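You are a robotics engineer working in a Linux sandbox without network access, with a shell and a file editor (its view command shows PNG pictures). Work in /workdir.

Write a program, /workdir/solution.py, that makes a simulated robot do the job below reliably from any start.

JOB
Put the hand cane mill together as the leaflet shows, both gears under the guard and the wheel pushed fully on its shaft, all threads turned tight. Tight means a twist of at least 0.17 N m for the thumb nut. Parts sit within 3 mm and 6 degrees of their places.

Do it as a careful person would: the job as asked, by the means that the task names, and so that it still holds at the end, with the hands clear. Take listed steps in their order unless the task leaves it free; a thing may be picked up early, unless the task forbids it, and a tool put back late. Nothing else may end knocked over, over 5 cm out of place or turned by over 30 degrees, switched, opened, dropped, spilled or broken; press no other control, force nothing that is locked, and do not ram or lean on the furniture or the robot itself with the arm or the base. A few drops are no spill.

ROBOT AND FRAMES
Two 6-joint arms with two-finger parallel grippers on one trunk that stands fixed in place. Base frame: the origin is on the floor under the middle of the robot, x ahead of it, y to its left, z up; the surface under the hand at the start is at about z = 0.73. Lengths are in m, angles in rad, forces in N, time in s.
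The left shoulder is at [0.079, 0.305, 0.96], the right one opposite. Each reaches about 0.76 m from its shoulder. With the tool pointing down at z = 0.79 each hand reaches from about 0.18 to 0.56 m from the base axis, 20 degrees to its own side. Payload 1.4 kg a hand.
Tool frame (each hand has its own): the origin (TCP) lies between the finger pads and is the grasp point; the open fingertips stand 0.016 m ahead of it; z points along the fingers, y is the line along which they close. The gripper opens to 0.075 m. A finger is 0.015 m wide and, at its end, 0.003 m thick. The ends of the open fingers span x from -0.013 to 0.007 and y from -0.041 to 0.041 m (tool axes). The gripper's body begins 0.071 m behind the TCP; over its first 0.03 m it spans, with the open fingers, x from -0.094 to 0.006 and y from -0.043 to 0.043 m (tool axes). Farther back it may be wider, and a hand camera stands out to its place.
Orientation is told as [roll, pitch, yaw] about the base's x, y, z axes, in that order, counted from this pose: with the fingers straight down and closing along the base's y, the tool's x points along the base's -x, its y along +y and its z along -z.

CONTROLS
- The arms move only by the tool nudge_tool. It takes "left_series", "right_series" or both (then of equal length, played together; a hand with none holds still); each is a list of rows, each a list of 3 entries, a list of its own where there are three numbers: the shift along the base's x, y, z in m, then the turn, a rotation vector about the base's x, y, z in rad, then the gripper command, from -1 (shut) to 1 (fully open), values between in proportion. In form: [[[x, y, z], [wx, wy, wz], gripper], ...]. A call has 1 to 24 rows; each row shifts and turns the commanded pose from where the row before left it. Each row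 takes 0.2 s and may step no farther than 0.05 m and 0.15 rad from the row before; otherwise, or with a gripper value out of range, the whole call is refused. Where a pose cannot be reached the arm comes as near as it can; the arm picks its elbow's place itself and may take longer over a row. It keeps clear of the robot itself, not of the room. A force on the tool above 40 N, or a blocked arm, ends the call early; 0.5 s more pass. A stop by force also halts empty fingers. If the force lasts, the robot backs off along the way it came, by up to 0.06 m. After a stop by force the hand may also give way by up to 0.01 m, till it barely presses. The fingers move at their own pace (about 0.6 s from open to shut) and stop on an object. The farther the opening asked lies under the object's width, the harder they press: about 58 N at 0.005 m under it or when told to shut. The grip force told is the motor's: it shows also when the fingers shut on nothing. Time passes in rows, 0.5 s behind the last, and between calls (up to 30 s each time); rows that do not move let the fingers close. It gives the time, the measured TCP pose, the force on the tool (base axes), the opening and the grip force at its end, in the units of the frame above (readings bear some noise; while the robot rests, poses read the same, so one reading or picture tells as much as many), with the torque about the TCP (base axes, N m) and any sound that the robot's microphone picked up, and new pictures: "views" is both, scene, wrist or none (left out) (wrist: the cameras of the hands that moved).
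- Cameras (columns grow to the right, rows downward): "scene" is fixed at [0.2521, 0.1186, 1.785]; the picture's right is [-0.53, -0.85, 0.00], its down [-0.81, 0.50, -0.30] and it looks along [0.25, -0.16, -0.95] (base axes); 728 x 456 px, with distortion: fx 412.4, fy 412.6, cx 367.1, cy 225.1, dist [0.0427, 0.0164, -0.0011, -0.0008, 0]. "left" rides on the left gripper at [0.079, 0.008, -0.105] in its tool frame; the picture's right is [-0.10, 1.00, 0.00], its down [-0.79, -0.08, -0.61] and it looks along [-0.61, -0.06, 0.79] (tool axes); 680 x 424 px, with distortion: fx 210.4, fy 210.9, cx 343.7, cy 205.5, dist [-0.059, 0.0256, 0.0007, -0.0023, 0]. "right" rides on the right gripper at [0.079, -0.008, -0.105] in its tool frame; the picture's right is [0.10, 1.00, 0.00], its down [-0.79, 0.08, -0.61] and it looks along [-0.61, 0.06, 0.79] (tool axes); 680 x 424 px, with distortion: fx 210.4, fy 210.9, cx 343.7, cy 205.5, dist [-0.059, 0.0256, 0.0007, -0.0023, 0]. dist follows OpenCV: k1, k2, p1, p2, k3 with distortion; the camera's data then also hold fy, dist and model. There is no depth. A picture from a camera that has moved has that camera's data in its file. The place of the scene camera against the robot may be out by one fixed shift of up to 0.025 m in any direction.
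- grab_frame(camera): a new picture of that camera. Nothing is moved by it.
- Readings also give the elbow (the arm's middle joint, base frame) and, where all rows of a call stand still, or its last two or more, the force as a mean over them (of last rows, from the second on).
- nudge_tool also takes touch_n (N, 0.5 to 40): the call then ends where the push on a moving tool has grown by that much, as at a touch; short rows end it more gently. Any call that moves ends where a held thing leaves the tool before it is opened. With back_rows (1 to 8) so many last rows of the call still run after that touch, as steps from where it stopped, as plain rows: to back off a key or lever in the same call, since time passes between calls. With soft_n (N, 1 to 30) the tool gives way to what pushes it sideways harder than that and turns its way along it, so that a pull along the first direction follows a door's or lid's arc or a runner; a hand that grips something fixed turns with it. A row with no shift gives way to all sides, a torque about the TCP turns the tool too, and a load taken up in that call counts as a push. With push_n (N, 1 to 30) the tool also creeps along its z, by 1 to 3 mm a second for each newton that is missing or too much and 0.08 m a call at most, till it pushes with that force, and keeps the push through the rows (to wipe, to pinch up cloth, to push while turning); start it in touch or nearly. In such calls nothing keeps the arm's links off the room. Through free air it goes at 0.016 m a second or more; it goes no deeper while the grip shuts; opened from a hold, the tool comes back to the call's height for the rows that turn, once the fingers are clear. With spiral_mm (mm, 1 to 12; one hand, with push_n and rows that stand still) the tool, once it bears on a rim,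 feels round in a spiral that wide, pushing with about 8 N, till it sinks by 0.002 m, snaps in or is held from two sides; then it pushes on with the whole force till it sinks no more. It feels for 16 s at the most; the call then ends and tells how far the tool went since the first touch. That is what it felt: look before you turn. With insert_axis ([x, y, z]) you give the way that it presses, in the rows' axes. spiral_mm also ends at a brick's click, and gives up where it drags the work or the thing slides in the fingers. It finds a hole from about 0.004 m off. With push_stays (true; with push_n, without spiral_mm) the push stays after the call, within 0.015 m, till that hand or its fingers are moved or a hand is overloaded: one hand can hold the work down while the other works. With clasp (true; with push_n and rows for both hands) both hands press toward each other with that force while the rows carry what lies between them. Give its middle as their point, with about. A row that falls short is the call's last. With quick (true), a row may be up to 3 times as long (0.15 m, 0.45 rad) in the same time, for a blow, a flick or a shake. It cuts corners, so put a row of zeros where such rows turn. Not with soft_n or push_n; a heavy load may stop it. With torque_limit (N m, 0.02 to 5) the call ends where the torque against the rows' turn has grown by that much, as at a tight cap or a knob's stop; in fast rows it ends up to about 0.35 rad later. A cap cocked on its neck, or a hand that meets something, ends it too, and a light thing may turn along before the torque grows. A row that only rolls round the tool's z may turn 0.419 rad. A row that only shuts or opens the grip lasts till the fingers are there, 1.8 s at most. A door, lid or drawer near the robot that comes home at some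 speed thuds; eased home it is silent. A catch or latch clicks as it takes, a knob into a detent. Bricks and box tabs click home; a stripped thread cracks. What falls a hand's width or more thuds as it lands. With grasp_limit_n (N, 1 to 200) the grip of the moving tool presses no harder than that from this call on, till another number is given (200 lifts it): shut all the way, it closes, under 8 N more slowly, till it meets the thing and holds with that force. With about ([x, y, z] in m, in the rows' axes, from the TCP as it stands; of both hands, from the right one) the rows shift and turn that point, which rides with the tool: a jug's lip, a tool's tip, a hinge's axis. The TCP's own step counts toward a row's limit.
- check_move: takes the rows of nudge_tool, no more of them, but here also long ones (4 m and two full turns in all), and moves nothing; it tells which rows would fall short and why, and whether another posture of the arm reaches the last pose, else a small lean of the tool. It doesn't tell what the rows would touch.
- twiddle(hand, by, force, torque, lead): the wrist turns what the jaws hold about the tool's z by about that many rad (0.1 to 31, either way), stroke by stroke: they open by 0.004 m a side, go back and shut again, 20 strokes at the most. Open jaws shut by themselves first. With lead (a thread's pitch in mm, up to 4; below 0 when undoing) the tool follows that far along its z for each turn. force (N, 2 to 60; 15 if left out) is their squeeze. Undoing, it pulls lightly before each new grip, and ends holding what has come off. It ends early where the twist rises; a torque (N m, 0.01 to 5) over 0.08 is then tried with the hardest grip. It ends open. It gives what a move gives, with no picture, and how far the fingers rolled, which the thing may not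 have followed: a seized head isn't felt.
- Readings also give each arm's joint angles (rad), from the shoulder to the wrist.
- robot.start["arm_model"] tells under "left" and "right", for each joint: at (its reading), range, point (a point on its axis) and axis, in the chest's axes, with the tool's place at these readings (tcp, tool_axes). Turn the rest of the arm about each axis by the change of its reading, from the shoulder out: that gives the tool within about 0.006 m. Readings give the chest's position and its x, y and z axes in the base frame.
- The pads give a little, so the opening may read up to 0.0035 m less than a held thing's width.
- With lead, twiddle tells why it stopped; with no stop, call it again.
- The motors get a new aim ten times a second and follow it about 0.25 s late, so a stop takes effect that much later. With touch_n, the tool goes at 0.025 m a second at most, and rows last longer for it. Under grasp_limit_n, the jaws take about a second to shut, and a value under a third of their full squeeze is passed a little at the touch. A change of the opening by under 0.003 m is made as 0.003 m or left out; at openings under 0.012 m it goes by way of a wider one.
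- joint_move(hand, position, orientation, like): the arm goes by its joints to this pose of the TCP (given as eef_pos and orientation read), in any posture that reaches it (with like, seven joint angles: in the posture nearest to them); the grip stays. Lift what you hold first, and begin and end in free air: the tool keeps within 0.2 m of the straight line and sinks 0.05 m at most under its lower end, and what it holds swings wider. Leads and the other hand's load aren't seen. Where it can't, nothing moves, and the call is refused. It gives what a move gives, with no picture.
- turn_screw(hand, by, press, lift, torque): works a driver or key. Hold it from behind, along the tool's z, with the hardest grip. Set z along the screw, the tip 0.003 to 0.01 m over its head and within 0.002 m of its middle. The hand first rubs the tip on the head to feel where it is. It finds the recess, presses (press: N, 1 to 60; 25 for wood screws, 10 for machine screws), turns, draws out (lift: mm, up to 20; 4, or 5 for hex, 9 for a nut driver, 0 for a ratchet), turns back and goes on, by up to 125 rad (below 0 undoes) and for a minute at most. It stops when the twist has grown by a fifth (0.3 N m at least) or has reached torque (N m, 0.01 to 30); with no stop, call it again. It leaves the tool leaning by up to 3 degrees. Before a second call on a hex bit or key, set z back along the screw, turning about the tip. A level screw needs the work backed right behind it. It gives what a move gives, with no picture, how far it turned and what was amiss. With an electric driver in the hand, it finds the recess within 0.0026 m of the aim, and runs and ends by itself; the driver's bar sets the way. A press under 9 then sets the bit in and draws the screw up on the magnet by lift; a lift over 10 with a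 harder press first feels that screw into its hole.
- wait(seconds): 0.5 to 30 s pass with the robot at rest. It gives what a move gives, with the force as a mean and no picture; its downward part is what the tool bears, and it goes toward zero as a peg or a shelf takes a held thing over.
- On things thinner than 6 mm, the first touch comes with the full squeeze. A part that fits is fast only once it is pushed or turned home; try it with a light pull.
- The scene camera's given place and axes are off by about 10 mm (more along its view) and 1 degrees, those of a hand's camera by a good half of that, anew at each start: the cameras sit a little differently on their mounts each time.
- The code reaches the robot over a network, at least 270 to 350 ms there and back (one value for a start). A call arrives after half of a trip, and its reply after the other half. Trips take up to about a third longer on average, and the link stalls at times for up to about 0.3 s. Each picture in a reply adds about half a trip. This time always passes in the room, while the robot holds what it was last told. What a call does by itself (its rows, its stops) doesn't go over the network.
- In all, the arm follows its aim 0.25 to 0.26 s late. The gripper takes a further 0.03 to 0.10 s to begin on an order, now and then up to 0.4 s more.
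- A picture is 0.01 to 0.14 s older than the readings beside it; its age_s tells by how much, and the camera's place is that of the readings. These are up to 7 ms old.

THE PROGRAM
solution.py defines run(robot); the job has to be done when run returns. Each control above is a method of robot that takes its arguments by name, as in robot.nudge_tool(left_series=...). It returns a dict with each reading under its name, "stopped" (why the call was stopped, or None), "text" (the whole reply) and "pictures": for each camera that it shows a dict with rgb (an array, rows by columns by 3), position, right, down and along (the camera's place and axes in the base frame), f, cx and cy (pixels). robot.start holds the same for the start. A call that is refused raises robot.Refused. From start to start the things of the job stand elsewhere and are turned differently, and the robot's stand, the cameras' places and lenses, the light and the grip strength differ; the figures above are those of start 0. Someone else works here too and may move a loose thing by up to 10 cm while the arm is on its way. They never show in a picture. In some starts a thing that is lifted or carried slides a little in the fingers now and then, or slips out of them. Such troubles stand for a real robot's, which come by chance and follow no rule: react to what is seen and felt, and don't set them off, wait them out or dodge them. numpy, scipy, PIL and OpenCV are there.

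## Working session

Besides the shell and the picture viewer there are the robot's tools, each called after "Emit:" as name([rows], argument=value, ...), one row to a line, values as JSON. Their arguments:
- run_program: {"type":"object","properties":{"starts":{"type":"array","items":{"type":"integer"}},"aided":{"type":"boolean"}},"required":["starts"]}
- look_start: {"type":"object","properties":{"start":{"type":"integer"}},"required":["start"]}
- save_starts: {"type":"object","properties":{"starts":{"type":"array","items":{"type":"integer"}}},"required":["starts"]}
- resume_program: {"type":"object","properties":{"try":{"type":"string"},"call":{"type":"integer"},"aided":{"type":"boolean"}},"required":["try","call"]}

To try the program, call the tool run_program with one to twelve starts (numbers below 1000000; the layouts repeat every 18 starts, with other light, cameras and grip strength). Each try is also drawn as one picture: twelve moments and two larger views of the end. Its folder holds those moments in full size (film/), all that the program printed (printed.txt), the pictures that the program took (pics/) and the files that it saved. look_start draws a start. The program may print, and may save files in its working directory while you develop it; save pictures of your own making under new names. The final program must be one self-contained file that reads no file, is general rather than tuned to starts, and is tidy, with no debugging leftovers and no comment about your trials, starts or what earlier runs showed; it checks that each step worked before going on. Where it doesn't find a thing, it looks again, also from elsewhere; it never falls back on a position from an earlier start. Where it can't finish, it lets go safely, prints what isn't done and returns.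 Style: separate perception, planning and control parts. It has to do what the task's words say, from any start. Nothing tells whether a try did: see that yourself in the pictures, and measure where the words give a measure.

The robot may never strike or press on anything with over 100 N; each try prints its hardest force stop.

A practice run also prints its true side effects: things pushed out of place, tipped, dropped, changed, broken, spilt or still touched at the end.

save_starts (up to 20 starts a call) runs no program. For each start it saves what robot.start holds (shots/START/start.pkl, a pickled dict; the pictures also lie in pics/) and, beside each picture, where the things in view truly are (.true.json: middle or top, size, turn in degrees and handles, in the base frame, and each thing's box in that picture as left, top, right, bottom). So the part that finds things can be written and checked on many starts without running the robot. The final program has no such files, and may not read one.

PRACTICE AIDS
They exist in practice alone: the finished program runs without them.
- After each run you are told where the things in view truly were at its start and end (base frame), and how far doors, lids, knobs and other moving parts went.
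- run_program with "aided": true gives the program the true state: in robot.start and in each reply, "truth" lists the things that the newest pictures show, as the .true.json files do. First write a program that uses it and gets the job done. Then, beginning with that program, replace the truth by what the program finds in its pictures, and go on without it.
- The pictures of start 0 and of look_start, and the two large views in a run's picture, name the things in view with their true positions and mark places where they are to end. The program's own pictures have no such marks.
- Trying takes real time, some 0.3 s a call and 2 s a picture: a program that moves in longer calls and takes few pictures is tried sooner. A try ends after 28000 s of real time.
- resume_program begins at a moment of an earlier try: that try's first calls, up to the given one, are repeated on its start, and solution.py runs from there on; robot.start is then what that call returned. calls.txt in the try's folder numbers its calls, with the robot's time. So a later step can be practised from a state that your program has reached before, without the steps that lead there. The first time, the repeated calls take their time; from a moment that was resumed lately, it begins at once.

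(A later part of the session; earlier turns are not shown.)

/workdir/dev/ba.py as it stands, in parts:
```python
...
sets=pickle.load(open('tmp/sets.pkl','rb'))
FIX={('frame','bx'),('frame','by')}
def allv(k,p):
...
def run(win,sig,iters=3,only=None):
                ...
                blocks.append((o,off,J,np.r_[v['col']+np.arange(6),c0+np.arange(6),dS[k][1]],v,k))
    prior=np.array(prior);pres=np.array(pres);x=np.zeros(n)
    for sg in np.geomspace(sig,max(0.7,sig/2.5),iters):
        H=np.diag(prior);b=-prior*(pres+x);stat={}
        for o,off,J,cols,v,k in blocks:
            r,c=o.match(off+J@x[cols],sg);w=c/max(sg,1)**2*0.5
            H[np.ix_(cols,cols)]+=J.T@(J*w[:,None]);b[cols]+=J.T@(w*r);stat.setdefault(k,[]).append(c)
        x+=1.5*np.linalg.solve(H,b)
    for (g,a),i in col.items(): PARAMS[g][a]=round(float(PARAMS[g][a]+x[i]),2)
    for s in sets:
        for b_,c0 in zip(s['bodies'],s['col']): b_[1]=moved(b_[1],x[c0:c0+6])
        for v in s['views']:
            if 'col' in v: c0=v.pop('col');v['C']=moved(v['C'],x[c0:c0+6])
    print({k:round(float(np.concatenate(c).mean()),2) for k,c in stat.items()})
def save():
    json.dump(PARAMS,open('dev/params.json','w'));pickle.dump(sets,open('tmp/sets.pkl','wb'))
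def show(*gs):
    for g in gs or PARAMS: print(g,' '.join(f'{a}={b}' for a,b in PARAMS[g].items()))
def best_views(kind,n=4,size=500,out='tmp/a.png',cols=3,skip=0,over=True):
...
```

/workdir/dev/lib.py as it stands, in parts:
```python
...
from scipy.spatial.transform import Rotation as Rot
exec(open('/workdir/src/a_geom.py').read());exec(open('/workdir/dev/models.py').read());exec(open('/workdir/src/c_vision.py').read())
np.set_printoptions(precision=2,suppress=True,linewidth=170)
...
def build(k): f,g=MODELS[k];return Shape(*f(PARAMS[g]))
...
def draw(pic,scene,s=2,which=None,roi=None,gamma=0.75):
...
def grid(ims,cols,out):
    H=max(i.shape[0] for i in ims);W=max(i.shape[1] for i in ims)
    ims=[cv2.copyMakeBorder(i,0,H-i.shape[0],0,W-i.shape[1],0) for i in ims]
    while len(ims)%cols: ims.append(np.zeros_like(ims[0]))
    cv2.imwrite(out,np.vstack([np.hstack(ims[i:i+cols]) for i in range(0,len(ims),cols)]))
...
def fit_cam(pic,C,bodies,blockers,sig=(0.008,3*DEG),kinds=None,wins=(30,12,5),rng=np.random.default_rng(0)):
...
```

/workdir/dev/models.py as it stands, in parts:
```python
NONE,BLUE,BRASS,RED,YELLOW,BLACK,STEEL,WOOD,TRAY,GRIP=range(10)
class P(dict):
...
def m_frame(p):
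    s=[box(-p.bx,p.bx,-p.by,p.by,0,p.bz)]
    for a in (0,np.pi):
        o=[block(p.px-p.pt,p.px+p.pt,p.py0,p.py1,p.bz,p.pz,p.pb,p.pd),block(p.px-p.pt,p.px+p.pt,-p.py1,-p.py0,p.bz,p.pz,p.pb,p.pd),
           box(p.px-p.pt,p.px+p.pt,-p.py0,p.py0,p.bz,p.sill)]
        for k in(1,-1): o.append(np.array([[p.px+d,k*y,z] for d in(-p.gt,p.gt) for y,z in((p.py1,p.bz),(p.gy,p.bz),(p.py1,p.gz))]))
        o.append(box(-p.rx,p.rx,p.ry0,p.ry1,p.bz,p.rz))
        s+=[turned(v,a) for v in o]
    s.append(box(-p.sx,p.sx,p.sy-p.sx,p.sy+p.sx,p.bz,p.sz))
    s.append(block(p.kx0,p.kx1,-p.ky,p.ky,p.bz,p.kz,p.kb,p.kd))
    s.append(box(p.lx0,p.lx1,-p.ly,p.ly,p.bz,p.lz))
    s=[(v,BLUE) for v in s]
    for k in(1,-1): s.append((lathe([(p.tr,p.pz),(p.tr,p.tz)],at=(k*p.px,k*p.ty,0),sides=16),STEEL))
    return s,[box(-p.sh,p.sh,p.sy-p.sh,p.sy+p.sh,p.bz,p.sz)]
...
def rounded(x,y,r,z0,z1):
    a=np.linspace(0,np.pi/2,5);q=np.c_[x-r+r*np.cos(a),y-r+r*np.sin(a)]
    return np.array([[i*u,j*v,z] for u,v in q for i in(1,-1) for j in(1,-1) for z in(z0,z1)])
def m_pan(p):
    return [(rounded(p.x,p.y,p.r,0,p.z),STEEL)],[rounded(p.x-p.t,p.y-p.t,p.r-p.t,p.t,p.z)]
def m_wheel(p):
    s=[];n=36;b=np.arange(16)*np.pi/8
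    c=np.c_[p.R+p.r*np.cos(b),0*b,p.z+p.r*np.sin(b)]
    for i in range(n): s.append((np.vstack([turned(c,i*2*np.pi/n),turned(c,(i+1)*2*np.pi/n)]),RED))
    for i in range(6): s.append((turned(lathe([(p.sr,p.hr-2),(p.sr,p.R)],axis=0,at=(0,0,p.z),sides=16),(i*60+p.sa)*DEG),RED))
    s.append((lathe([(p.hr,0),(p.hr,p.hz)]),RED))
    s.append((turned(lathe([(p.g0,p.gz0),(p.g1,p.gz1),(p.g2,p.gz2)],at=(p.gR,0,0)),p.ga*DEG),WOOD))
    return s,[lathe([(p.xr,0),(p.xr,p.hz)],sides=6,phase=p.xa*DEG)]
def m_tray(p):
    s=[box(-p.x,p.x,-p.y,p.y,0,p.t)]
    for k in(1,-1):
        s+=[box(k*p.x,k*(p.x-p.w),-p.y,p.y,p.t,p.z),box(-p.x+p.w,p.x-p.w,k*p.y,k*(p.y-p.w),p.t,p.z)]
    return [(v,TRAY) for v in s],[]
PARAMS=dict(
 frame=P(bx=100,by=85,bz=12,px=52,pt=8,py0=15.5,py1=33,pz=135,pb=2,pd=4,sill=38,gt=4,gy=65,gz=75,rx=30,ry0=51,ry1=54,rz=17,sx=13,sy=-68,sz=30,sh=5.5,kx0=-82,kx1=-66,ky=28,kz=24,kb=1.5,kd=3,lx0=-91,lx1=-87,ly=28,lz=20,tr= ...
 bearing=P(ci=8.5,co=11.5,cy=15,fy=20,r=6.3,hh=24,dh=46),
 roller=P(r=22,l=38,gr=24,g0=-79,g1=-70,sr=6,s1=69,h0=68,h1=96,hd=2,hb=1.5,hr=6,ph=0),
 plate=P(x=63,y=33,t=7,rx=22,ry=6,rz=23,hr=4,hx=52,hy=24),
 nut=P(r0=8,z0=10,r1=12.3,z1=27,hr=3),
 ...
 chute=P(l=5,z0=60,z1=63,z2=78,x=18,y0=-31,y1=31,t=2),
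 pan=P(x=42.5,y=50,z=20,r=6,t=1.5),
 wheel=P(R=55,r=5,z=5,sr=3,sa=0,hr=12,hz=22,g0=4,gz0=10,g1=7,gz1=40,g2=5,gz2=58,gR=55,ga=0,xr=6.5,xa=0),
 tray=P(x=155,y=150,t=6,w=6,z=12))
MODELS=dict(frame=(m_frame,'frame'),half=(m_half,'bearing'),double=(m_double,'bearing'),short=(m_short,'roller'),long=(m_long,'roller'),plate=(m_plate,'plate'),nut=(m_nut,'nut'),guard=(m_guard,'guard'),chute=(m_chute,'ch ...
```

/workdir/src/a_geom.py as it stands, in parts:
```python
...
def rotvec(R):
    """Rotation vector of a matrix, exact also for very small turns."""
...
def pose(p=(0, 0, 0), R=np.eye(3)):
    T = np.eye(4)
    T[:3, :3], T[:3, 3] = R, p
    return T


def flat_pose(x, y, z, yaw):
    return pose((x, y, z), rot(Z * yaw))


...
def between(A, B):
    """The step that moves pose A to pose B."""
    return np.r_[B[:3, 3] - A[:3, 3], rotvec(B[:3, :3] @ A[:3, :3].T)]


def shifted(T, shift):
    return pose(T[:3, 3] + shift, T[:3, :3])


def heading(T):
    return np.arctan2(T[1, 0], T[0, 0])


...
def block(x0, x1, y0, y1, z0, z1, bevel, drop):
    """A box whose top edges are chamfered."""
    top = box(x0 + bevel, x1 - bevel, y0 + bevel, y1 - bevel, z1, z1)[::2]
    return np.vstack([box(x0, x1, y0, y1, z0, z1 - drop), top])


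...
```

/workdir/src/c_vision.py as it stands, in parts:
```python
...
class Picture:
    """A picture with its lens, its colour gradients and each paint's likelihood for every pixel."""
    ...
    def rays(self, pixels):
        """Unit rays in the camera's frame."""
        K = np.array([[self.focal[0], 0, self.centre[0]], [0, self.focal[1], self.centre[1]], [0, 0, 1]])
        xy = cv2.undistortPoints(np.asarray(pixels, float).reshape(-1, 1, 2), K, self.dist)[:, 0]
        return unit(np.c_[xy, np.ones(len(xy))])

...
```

View /workdir/tmp/a.png

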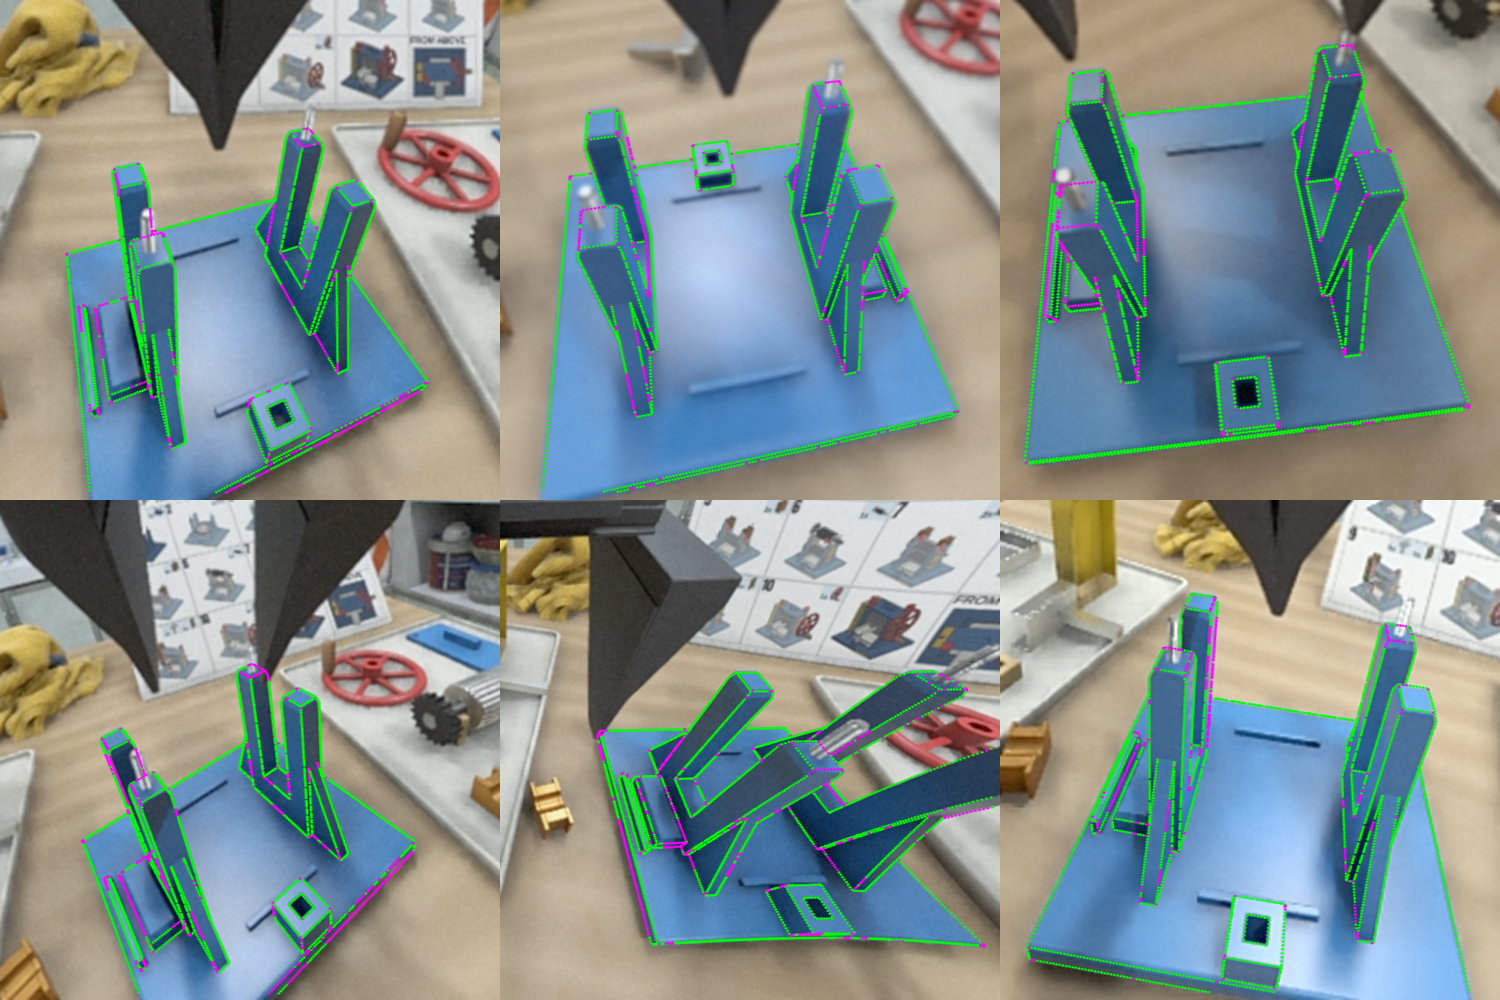

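```bash
cd /workdir; python3 - <<'E'
s=open('dev/models.py').read()
s=s.replace("s=[box(-p.bx,p.bx,-p.by,p.by,0,p.bz)]","""a=np.linspace(0,np.pi/2,5)
    s=[np.vstack([box(-p.bx+i,p.bx-i,-p.by+i,p.by-i,j,p.bz-j) for i,j in zip(p.br*(1-np.cos(a)),p.br*(1-np.sin(a)))])]""")
s=s.replace("frame=P(bx=100,","frame=P(br=2.5,bx=100,")
open('dev/models.py','w').write(s)
E
cat > tmp/t.py <<'E'
exec(open('dev/ba.py').read())
PARAMS['frame'].update(bz=12,pz=134.6,sill=39,gz=82,ry0=52,ry1=55,rz=16,sz=30.4,kx0=-84,kx1=-66,kz=24,kb=1.5,kd=3,lz=22.5,tr=3,tz=158.5,pb=2)
PARAMS['chute'].update(l=5,z0=60,z1=62,z2=77,t=2,x=18,y0=-31,y1=31);PARAMS['pan'].update(t=1.2,x=42)
for s in sets:
    for v in s['views']:
        v['C']=shifted(v['C'],[0,0,0.0008])
for w,s in((4,1.3),(4,1.1),(3,0.9),(3,0.8),(3,0.8)): run(w,s,6)
show();save()
grid(best_views('frame',2,375,None,skip=6)+best_views('half',3,375,None)+best_views('double',2,375,None)+best_views('nut',1,375,None)+best_views('chute',3,375,None)+best_views('pan',2,375,None)+best_views('guard',3,375,None),4,'tmp/a.png')
E
time python3 tmp/t.py
```

```text
{'frame': 0.62, 'double': 0.57, 'half': 0.59, 'short': 0.5, 'nut': 0.72, 'long': 0.6, 'wheel': 0.69, 'plate': 0.72, 'pan': 0.6, 'guard': 0.52, 'chute': 0.47}
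{'frame': 0.62, 'double': 0.58, 'half': 0.6, 'short': 0.51, 'nut': 0.73, 'long': 0.6, 'wheel': 0.7, 'plate': 0.71, 'pan': 0.62, 'guard': 0.52, 'chute': 0.49}
{'frame': 0.62, 'double': 0.58, 'half': 0.6, 'short': 0.51, 'nut': 0.73, 'long': 0.6, 'wheel': 0.68, 'plate': 0.71, 'guard': 0.53, 'chute': 0.5}
{'frame': 0.62, 'double': 0.58, 'half': 0.6, 'short': 0.51, 'nut': 0.72, 'long': 0.6, 'wheel': 0.68, 'plate': 0.71, 'guard': 0.53, 'chute': 0.5}
{'frame': 0.62, 'double': 0.58, 'half': 0.59, 'short': 0.51, 'nut': 0.73, 'long': 0.6, 'wheel': 0.68, 'plate': 0.71, 'guard': 0.52, 'chute': 0.47}
frame br=4.41 bx=100 by=85 bz=13.29 px=53.11 pt=7.96 py0=15.48 py1=33.13 pz=134.36 pb=1.35 pd=4.47 sill=39.16 gt=4.07 gy=59.94 gz=82.14 rx=30.38 ry0=54.89 ry1=54.9 rz=17.0 sx=12.14 sy=-71.05 sz=30.89 sh=5.2 kx0=-83.85 kx1=-63.55 ky=27.64 kz=26.39 kb=2.18 kd=7.08 lx0=-94.51 lx1=-90.94 ly=31.13 lz=23.28 tr=2.49 tz=156.41 ty=23.82
bearing ci=8.41 co=11.25 cy=14.8 fy=19.78 r=7.54 hh=23.38 dh=45.36
roller r=22.58 l=39.75 gr=24.45 g0=-77.05 g1=-68.03 sr=6.91 s1=67.78 h0=67.66 h1=94.45 hd=2.98 hb=1.95 hr=6.93 ph=11.53
plate x=62.7 y=32.8 t=7.8 rx=23.23 ry=5.42 rz=22.09 hr=3.71 hx=52.68 hy=23.99
nut r0=7.79 z0=11.08 r1=12.31 z1=26.25 hr=3.05
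guard x=10.95 y=30.8 t=3.08 z=128.26 kr=5.74 kz=142.72 kx=-2.34
chute l=5.21 z0=61.06 z1=61.15 z2=76.09 x=17.92 y0=-31.69 y1=29.66 t=2.73
pan x=41.2 y=49.09 z=19.7 r=5.11 t=0.0
wheel R=55.73 r=5.79 z=5.46 sr=3.96 sa=0.01 hr=12.4 hz=23.52 g0=7.71 gz0=9.92 g1=8.89 gz1=51.2 g2=5.93 gz2=57.27 gR=51.81 ga=-0.12 xr=7.01 xa=0.08
tray x=155.0 y=150.0 t=6.0 w=6.0 z=12.0
real	1m51.872s
user	2m7.721s
sys	0m1.692s
```

View /workdir/tmp/a.png

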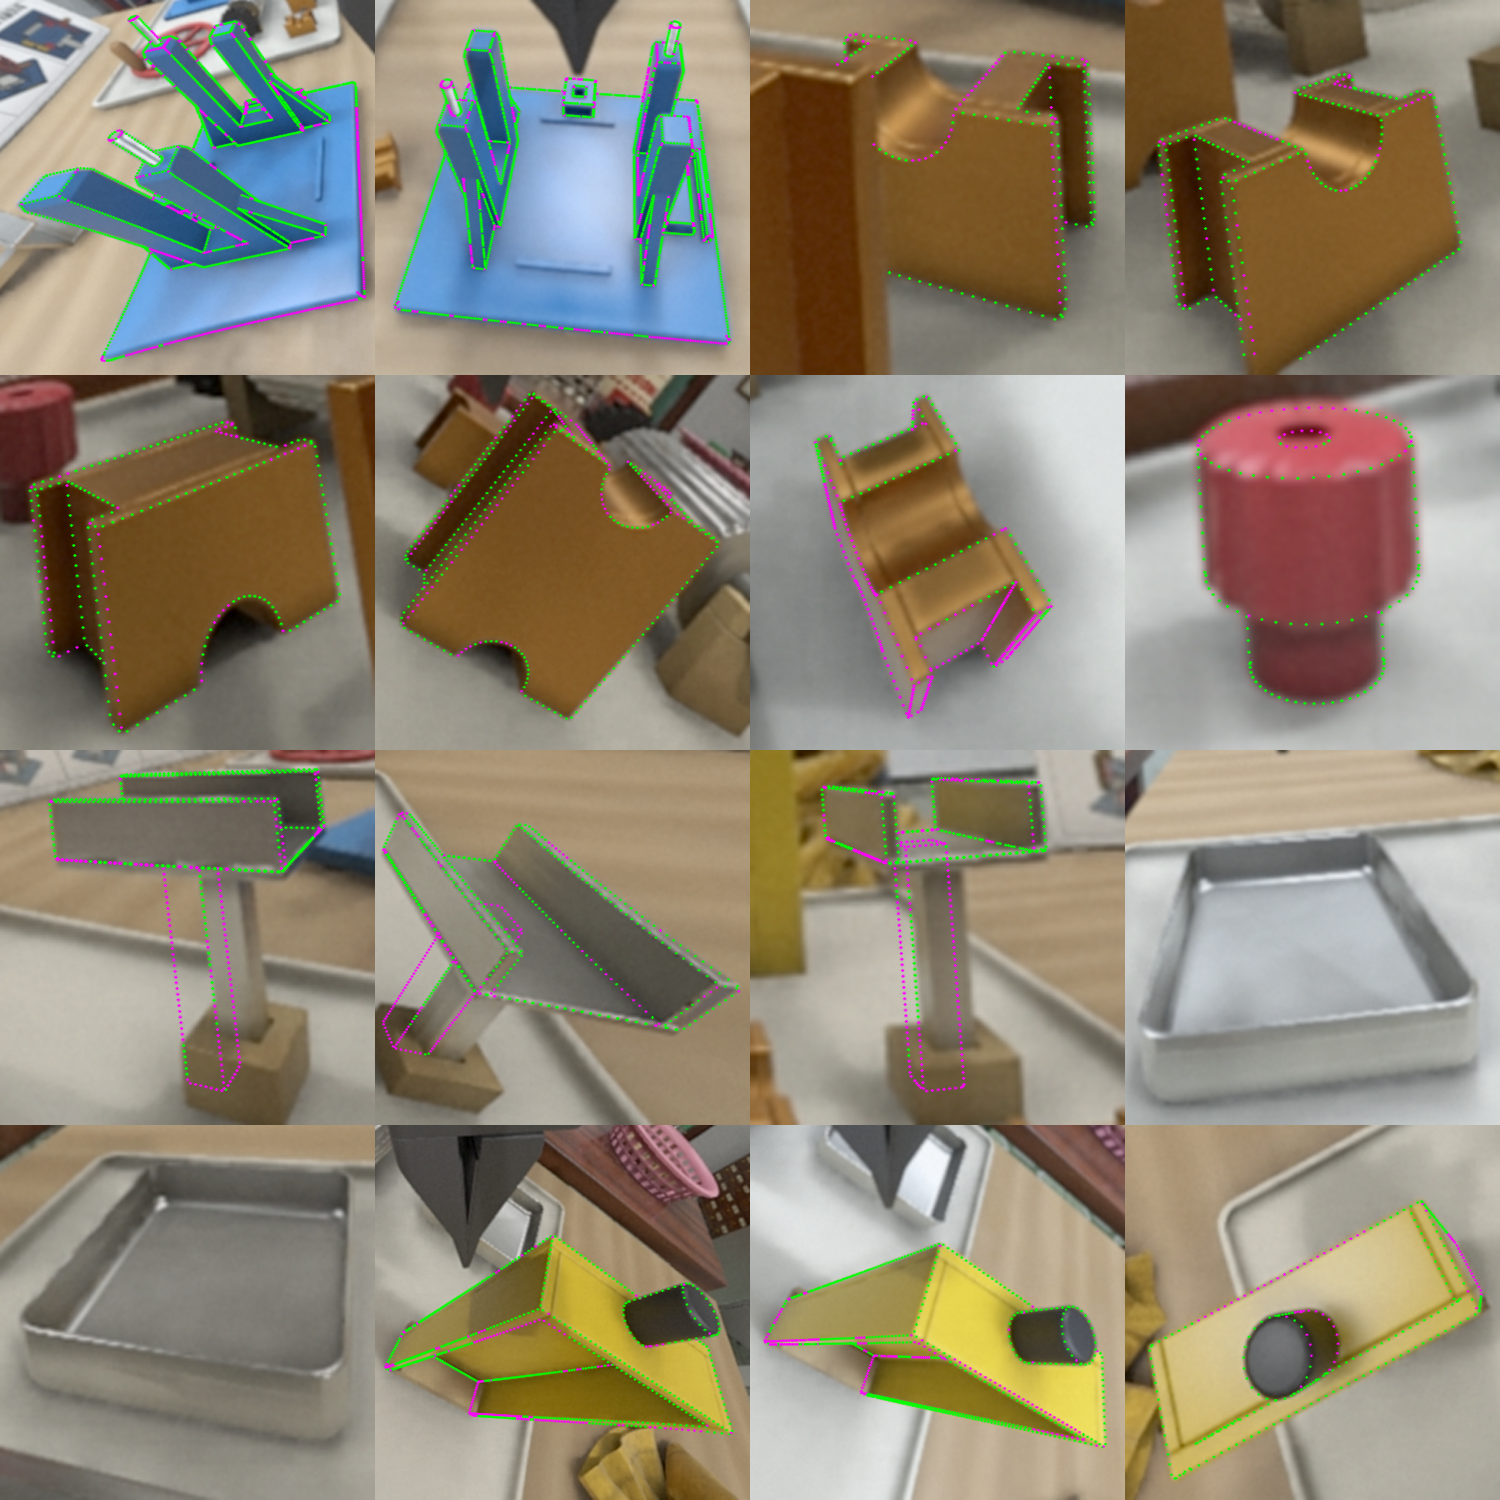

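```bash
cd /workdir; cat > tmp/t.py <<'E'
exec(open('dev/ba.py').read())
S={k:build(k) for k in MODELS}
d=pickle.load(open('shots/16/start.pkl','rb'));pic=Picture(d['pictures']['scene'])
B=[(k,S[k],T) for k,T in sets[2]['bodies']]
C,c,n=fit_cam(pic,pic.given,B,[],sig=(0.01,1*DEG),kinds=('frame','half','double','guard','plate','nut'),wins=(24,10,4));print(c,between(pic.given,C)*[1e3,1e3,1e3,57,57,57])
def bp(u,z):
    r=pic.rays(np.array(u,float))@C[:3,:3].T;return C[:3,3]+r*((z-C[2,3])/r[:,2:])
print(bp([[119,203],[262,163],[307,320],[151,363]],0.742)*1e3);print(bp([[431,121],[570,90],[631,237],[483,278]],0.742)*1e3)
ims=best_views('short',3,375,None)+best_views('long',4,375,None)+best_views('wheel',3,375,None)+best_views('plate',2,375,None)
grid(ims,4,'tmp/a.png')
E
python3 tmp/t.py
```

```text
0.6791887020889046 [  2.26 -11.55 -10.76   1.14   0.94   0.54]
[[768.68 636.73 742.  ]
 [769.11 347.55 742.  ]
 [438.46 343.37 742.  ]
 [446.69 635.2  742.  ]]
[[ 756.73   -6.75  742.  ]
 [ 737.44 -301.71  742.  ]
 [ 411.22 -293.11  742.  ]
 [ 417.81    3.08  742.  ]]
```

View /workdir/tmp/a.png

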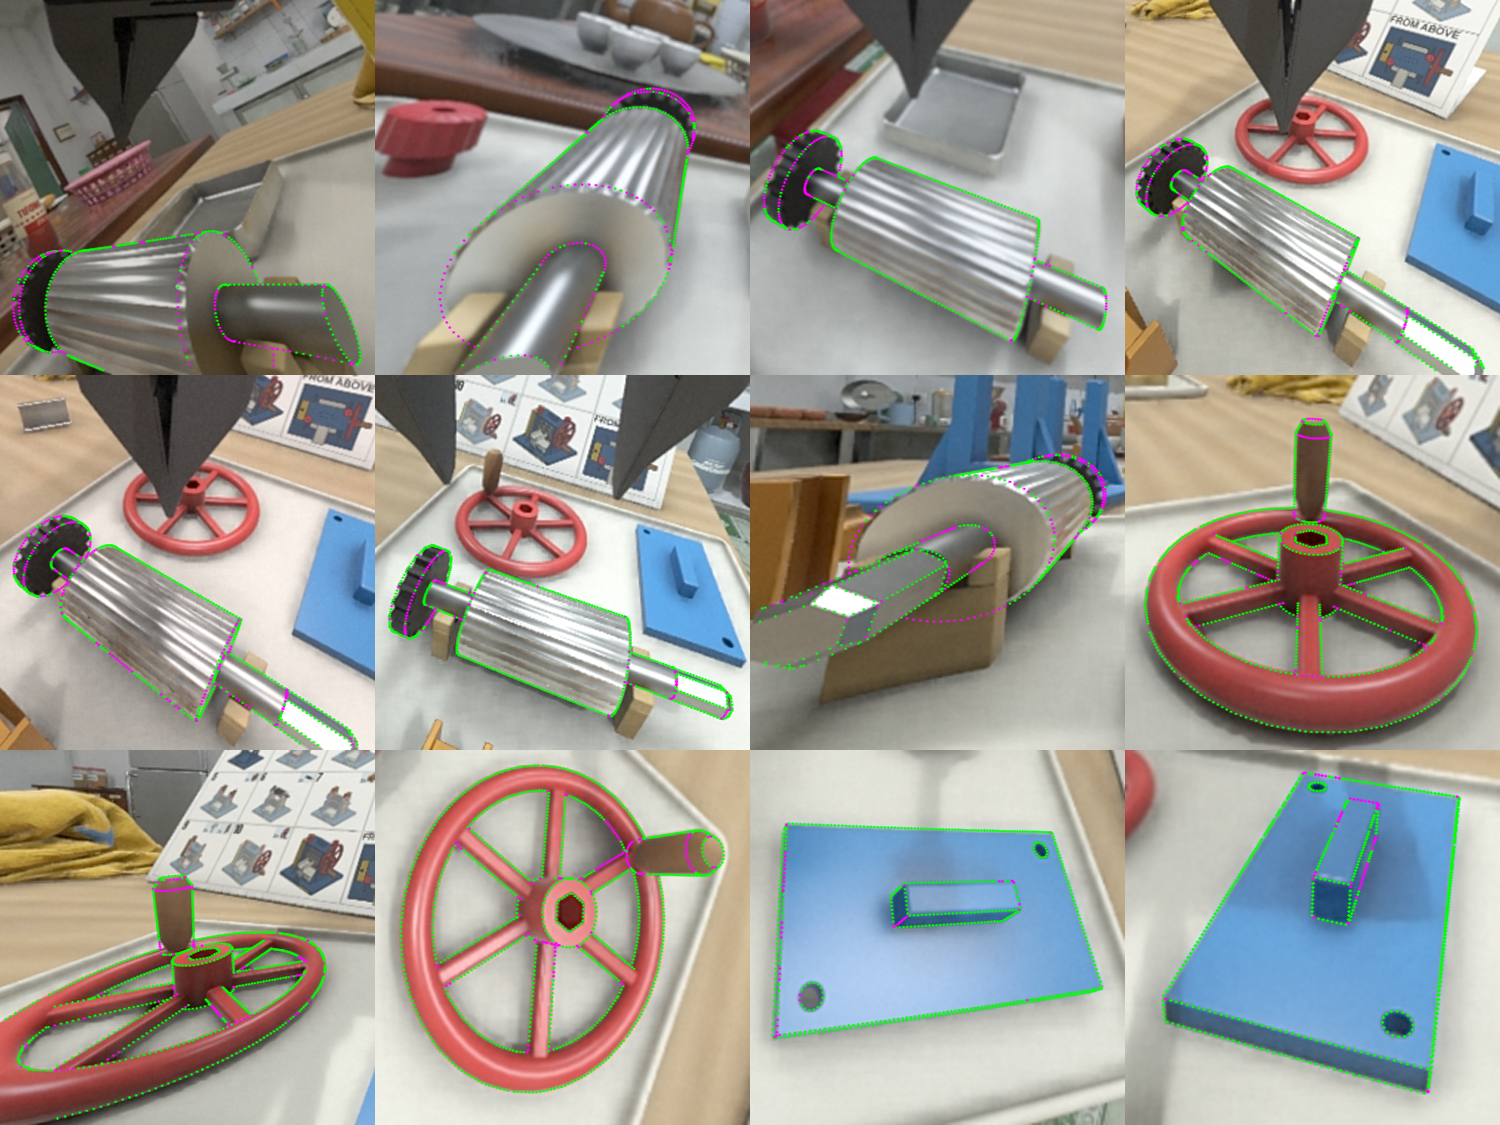

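```bash
cd /workdir; python3 - <<'E'
s=open('dev/models.py').read()
s=s.replace("j,p.bz-j)","p.b0+j,p.bz-j)").replace("frame=P(br=2.5,","frame=P(b0=1,br=2.5,")
a=s.index("def m_pan");b=s.index("def m_wheel")
s=s[:a]+'''def wall(x,y,r,t,z0,z1):
    a=np.linspace(0,np.pi/2,5);ring=[]
    for k,(i,j) in enumerate(((1,1),(-1,1),(-1,-1),(1,-1))):
        for b in a+k*np.pi/2: ring.append([[i*(x-r)+q*np.cos(b),j*(y-r)+q*np.sin(b),z] for q in(r,r-t) for z in(z0,z1)])
    return [np.array(ring[i-1]+ring[i]) for i in range(len(ring))]
def m_pan(p):
    return [(v,STEEL) for v in [rounded(p.x,p.y,p.r,0,p.f)]+wall(p.x,p.y,p.r,p.t,p.f,p.z)],[]
'''+s[b:]
a=s.index("def m_tray");b=s.index("PARAMS=")
s=s[:a]+'''def m_tray(p,left):
    s=[(v,TRAY) for v in wall(p.x,p.y,p.r,p.w,0,p.z)+[rounded(p.x-p.w,p.y-p.w,p.r-p.w,0,6)]]
    x,y=(p.lx,p.ly) if left else (p.rx,p.ry);o=[]
    for k in(1,-1):
        c=x+k*p.cx;o.append(box(c-p.ct,c+p.ct,y-p.cy,y+p.cy,6,p.cz))
        for j in(1,-1): o.append(box(c-p.ct,c+p.ct,y+j*p.e0,y+j*p.e1,p.cz,p.ez))
    cuts=[]
    if left:
        o+=[box(p.sx-p.s,p.sx+p.s,p.sy-p.s,p.sy+p.s,6,p.sz),block(p.gx+p.k0,p.gx+p.k1,p.gy-p.ky,p.gy+p.ky,6,p.kz,p.kb,p.kd),box(p.gx+p.l0,p.gx+p.l1,p.gy-p.l,p.gy+p.l,6,p.lz)]
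        cuts=[box(p.sx-p.sh,p.sx+p.sh,p.sy-p.sh,p.sy+p.sh,6,p.sz)]
    return s+[(v,WOOD) for v in o],cuts
def m_ltray(p): return m_tray(p,True)
def m_rtray(p): return m_tray(p,False)
'''+s[b:]
s=s.replace("tray=P(x=155,y=150,t=6,w=6,z=12)","tray=P(x=145,y=165,r=10,w=5,z=13,lx=-40,ly=-34,rx=-19,ry=-34,cx=50,ct=4,cy=16,cz=30,e0=8,e1=14,ez=40,sx=99,sy=-38,s=12,sz=19,sh=5.5,gx=72,gy=95,k0=-7.5,k1=11,ky=27.5,kz=19,kb=2,kd=4,l0=-16,l1=-12,l=31,lz=17)")
s=s.replace("tray=(m_tray,'tray')","ltray=(m_ltray,'tray'),rtray=(m_rtray,'tray')").replace("z=20,r=6,t=1.5","z=20,r=6,t=1.5,f=1.5")
open('dev/models.py','w').write(s)
import json
p=json.load(open('dev/params.json'));del p['tray'];json.dump(p,open('dev/params.json','w'))
s=open('dev/ba.py').read()
s=s.replace("FIX={('frame','bx'),('frame','by')}","FIX={('frame',a) for a in 'bx by br tr tz'.split()}|{('pan','t'),('pan','f'),('chute','t'),('tray','gx'),('tray','gy')}")
s=s.replace("    for (g,a),i in col.items(): PARAMS[g][a]=round(float(PARAMS[g][a]+x[i]),2)\n","""    for (g,a),i in col.items(): PARAMS[g][a]=round(float(PARAMS[g][a]+x[i]),2)
    f=PARAMS['frame'];m=(f.ry0+f.ry1)/2;f.update(ry0=m-1.5,ry1=m+1.5);c=PARAMS['chute'];c['z1']=max(c.z1,c.z0+2)
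""")
open('dev/ba.py','w').write(s)
E
cat > tmp/t.py <<'E'
exec(open('dev/ba.py').read())
PARAMS['frame'].update(br=2,bz=12,ry0=53.4,ry1=56.4,rz=17,tr=3,tz=159)
PARAMS['chute'].update(l=5,z0=59,z1=61.5,z2=76.5,t=2,x=18,y0=-21,y1=41);PARAMS['pan'].update(t=1.3,x=42.5,y=50,f=1.5)
PARAMS['wheel'].update(g0=5,g1=8.5)
for s in sets:
    B=s['bodies']
    for i,b in enumerate(B):
        if b[0]=='chute': b[1]=b[1]@pose([0,-0.0105,0]);s['orig'][i]=s['orig'][i]@pose([0,-0.0105,0])
    ds=sorted([T for k,T in B if k=='double'],key=lambda T:-T[1,3])
    for k,T,x in(('ltray',ds[0],36),('rtray',ds[1],-38)):
        T=flat_pose(T[0,3],T[1,3],0.73,heading(T))@pose([-x*MM,0.113,0]);B.append([k,T]);s['orig'].append(T)
for w,s in((10,3),(8,2)): run(w,s,6,only=['tray'])
for w,s in((4,1.3),(3,0.9)): run(w,s,6)
show();save()
S={k:build(k) for k in MODELS};ims=[]
for si,vi in((2,7),(2,14),(2,21),(2,41)):
    s=sets[si];v=s['views'][vi];ims.append(draw(Picture(v['pic']),[(S[k],inv(v['C'])@T) for k,T in s['bodies']],1.8,None,(130,190,550,424)))
grid(ims,2,'tmp/a.png')
for s in sets:
    tr={k:T for k,T in s['bodies'] if 'tray' in k}
    for k,T in s['bodies']:
        t=tr['ltray'] if T[1,3]>s['bodies'][0][1][1,3] else tr['rtray'];r=inv(t)@T
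        if s is sets[2]:print(k,r[:3,3]/MM,rotvec(r[:3,:3])/DEG)
E
time python3 tmp/t.py
```

```text
{'frame': 0.66, 'ltray': 0.67, 'double': 0.62, 'half': 0.63, 'short': 0.61, 'nut': 0.77, 'long': 0.67, 'rtray': 0.68, 'wheel': 0.71, 'plate': 0.74, 'pan': 0.62, 'guard': 0.59, 'chute': 0.64}
{'frame': 0.62, 'ltray': 0.62, 'double': 0.58, 'half': 0.6, 'short': 0.54, 'nut': 0.73, 'long': 0.62, 'rtray': 0.63, 'wheel': 0.67, 'plate': 0.72, 'pan': 0.55, 'guard': 0.54, 'chute': 0.58}
{'frame': 0.61, 'ltray': 0.6, 'double': 0.57, 'half': 0.59, 'short': 0.52, 'nut': 0.72, 'long': 0.6, 'rtray': 0.61, 'wheel': 0.67, 'plate': 0.71, 'pan': 0.53, 'guard': 0.52, 'chute': 0.58}
{'frame': 0.62, 'ltray': 0.6, 'double': 0.57, 'half': 0.6, 'short': 0.51, 'nut': 0.72, 'long': 0.59, 'rtray': 0.61, 'wheel': 0.67, 'plate': 0.72, 'pan': 0.5, 'guard': 0.52, 'chute': 0.58}
frame b0=4.15 br=2 bx=100 by=85 bz=15.38 px=53.22 pt=7.95 py0=15.5 py1=33.14 pz=136.82 pb=1.35 pd=4.3 sill=41.64 gt=4.03 gy=60.05 gz=84.65 rx=30.28 ry0=53.21 ry1=56.21 rz=19.55 sx=12.1 sy=-71.14 sz=33.44 sh=5.21 kx0=-83.73 kx1=-63.98 ky=27.36 kz=28.9 kb=1.9 kd=5.73 lx0=-94.41 lx1=-90.95 ly=31.11 lz=25.57 tr=3 tz=159 ty=24.05
bearing ci=8.45 co=11.3 cy=14.85 fy=19.86 r=7.57 hh=23.55 dh=45.64
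roller r=22.69 l=39.93 gr=24.55 g0=-77.71 g1=-68.49 sr=6.94 s1=68.14 h0=67.91 h1=94.62 hd=2.99 hb=1.94 hr=6.96 ph=12.78
plate x=62.85 y=32.89 t=7.76 rx=23.24 ry=5.42 rz=22.07 hr=3.71 hx=52.83 hy=24.04
nut r0=7.9 z0=10.97 r1=12.36 z1=26.23 hr=3.08
guard x=11.01 y=31.01 t=3.06 z=128.82 kr=5.81 kz=143.36 kx=-2.41
chute l=5.0 z0=60.14 z1=62.39 z2=77.65 x=17.59 y0=-22.1 y1=39.98 t=2
pan x=42.38 y=49.58 z=19.27 r=5.64 t=1.3 f=1.5
wheel R=56.0 r=5.84 z=5.6 sr=3.97 sa=0.18 hr=12.45 hz=23.7 g0=7.6 gz0=10.23 g1=9.02 gz1=51.29 g2=5.98 gz2=57.78 gR=51.99 ga=0.11 xr=7.05 xa=0.17
tray x=148.45 y=164.55 r=4.27 w=3.67 z=12.82 lx=-38.29 ly=-34.58 rx=-16.14 ry=-34.79 cx=53.23 ct=4.82 cy=13.84 cz=28.9 e0=7.98 e1=13.89 ez=37.49 sx=100.13 sy=-39.62 s=12.54 sz=21.3 sh=5.54 gx=72 gy=95 k0=-2.92 k1=12.93 ky=26.58 kz=17.15 kb=0.91 kd=-1.15 l0=-16.19 l1=-10.87 l=30.71 lz=14.99
frame [-302.76  -93.82   -0.15] [ -0.03  -0.02 -19.74]
pan [-63.41  80.05   5.95] [-0.07  0.    0.32]
half [ 102.15 -112.77   17.67] [-0.01  0.02  0.02]
double [  37.06 -112.78   28.72] [-0.    0.04 -0.1 ]
half [ -28.14 -112.77   17.77] [-180.      0.14    0.05]
half [ -99.97 -112.88   17.63] [ 0.   -0.02  0.02]
double [ -35.28 -112.83   28.72] [-0.03 -0.04  0.12]
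half [  29.56 -112.92   17.92] [180.    -0.05   0.02]
short [-38.14 -33.64  36.6 ] [ 9.68  0.07 -0.01]
long [-15.24 -33.93  36.34] [ 9.69 -0.22  0.01]
guard [73.23 96.    5.58] [-0.11  0.18 -0.05]
plate [84.16 80.02  5.81] [-0.05 -0.06 90.01]
wheel [-58.33  85.33   5.43] [ -0.4    0.02 149.77]
chute [100.09 -39.98   5.97] [-3.68  0.13 -0.11]
nut [ -93.29 -112.96    6.03] [0.01 0.02 0.02]
nut [  94.22 -112.79    5.84] [ 0.01 -0.02  0.01]
ltray [0. 0. 0.] [0. 0. 0.]
rtray [0. 0. 0.] [0. 0. 0.]
real	1m43.915s
user	1m53.214s
sys	0m1.511s
```

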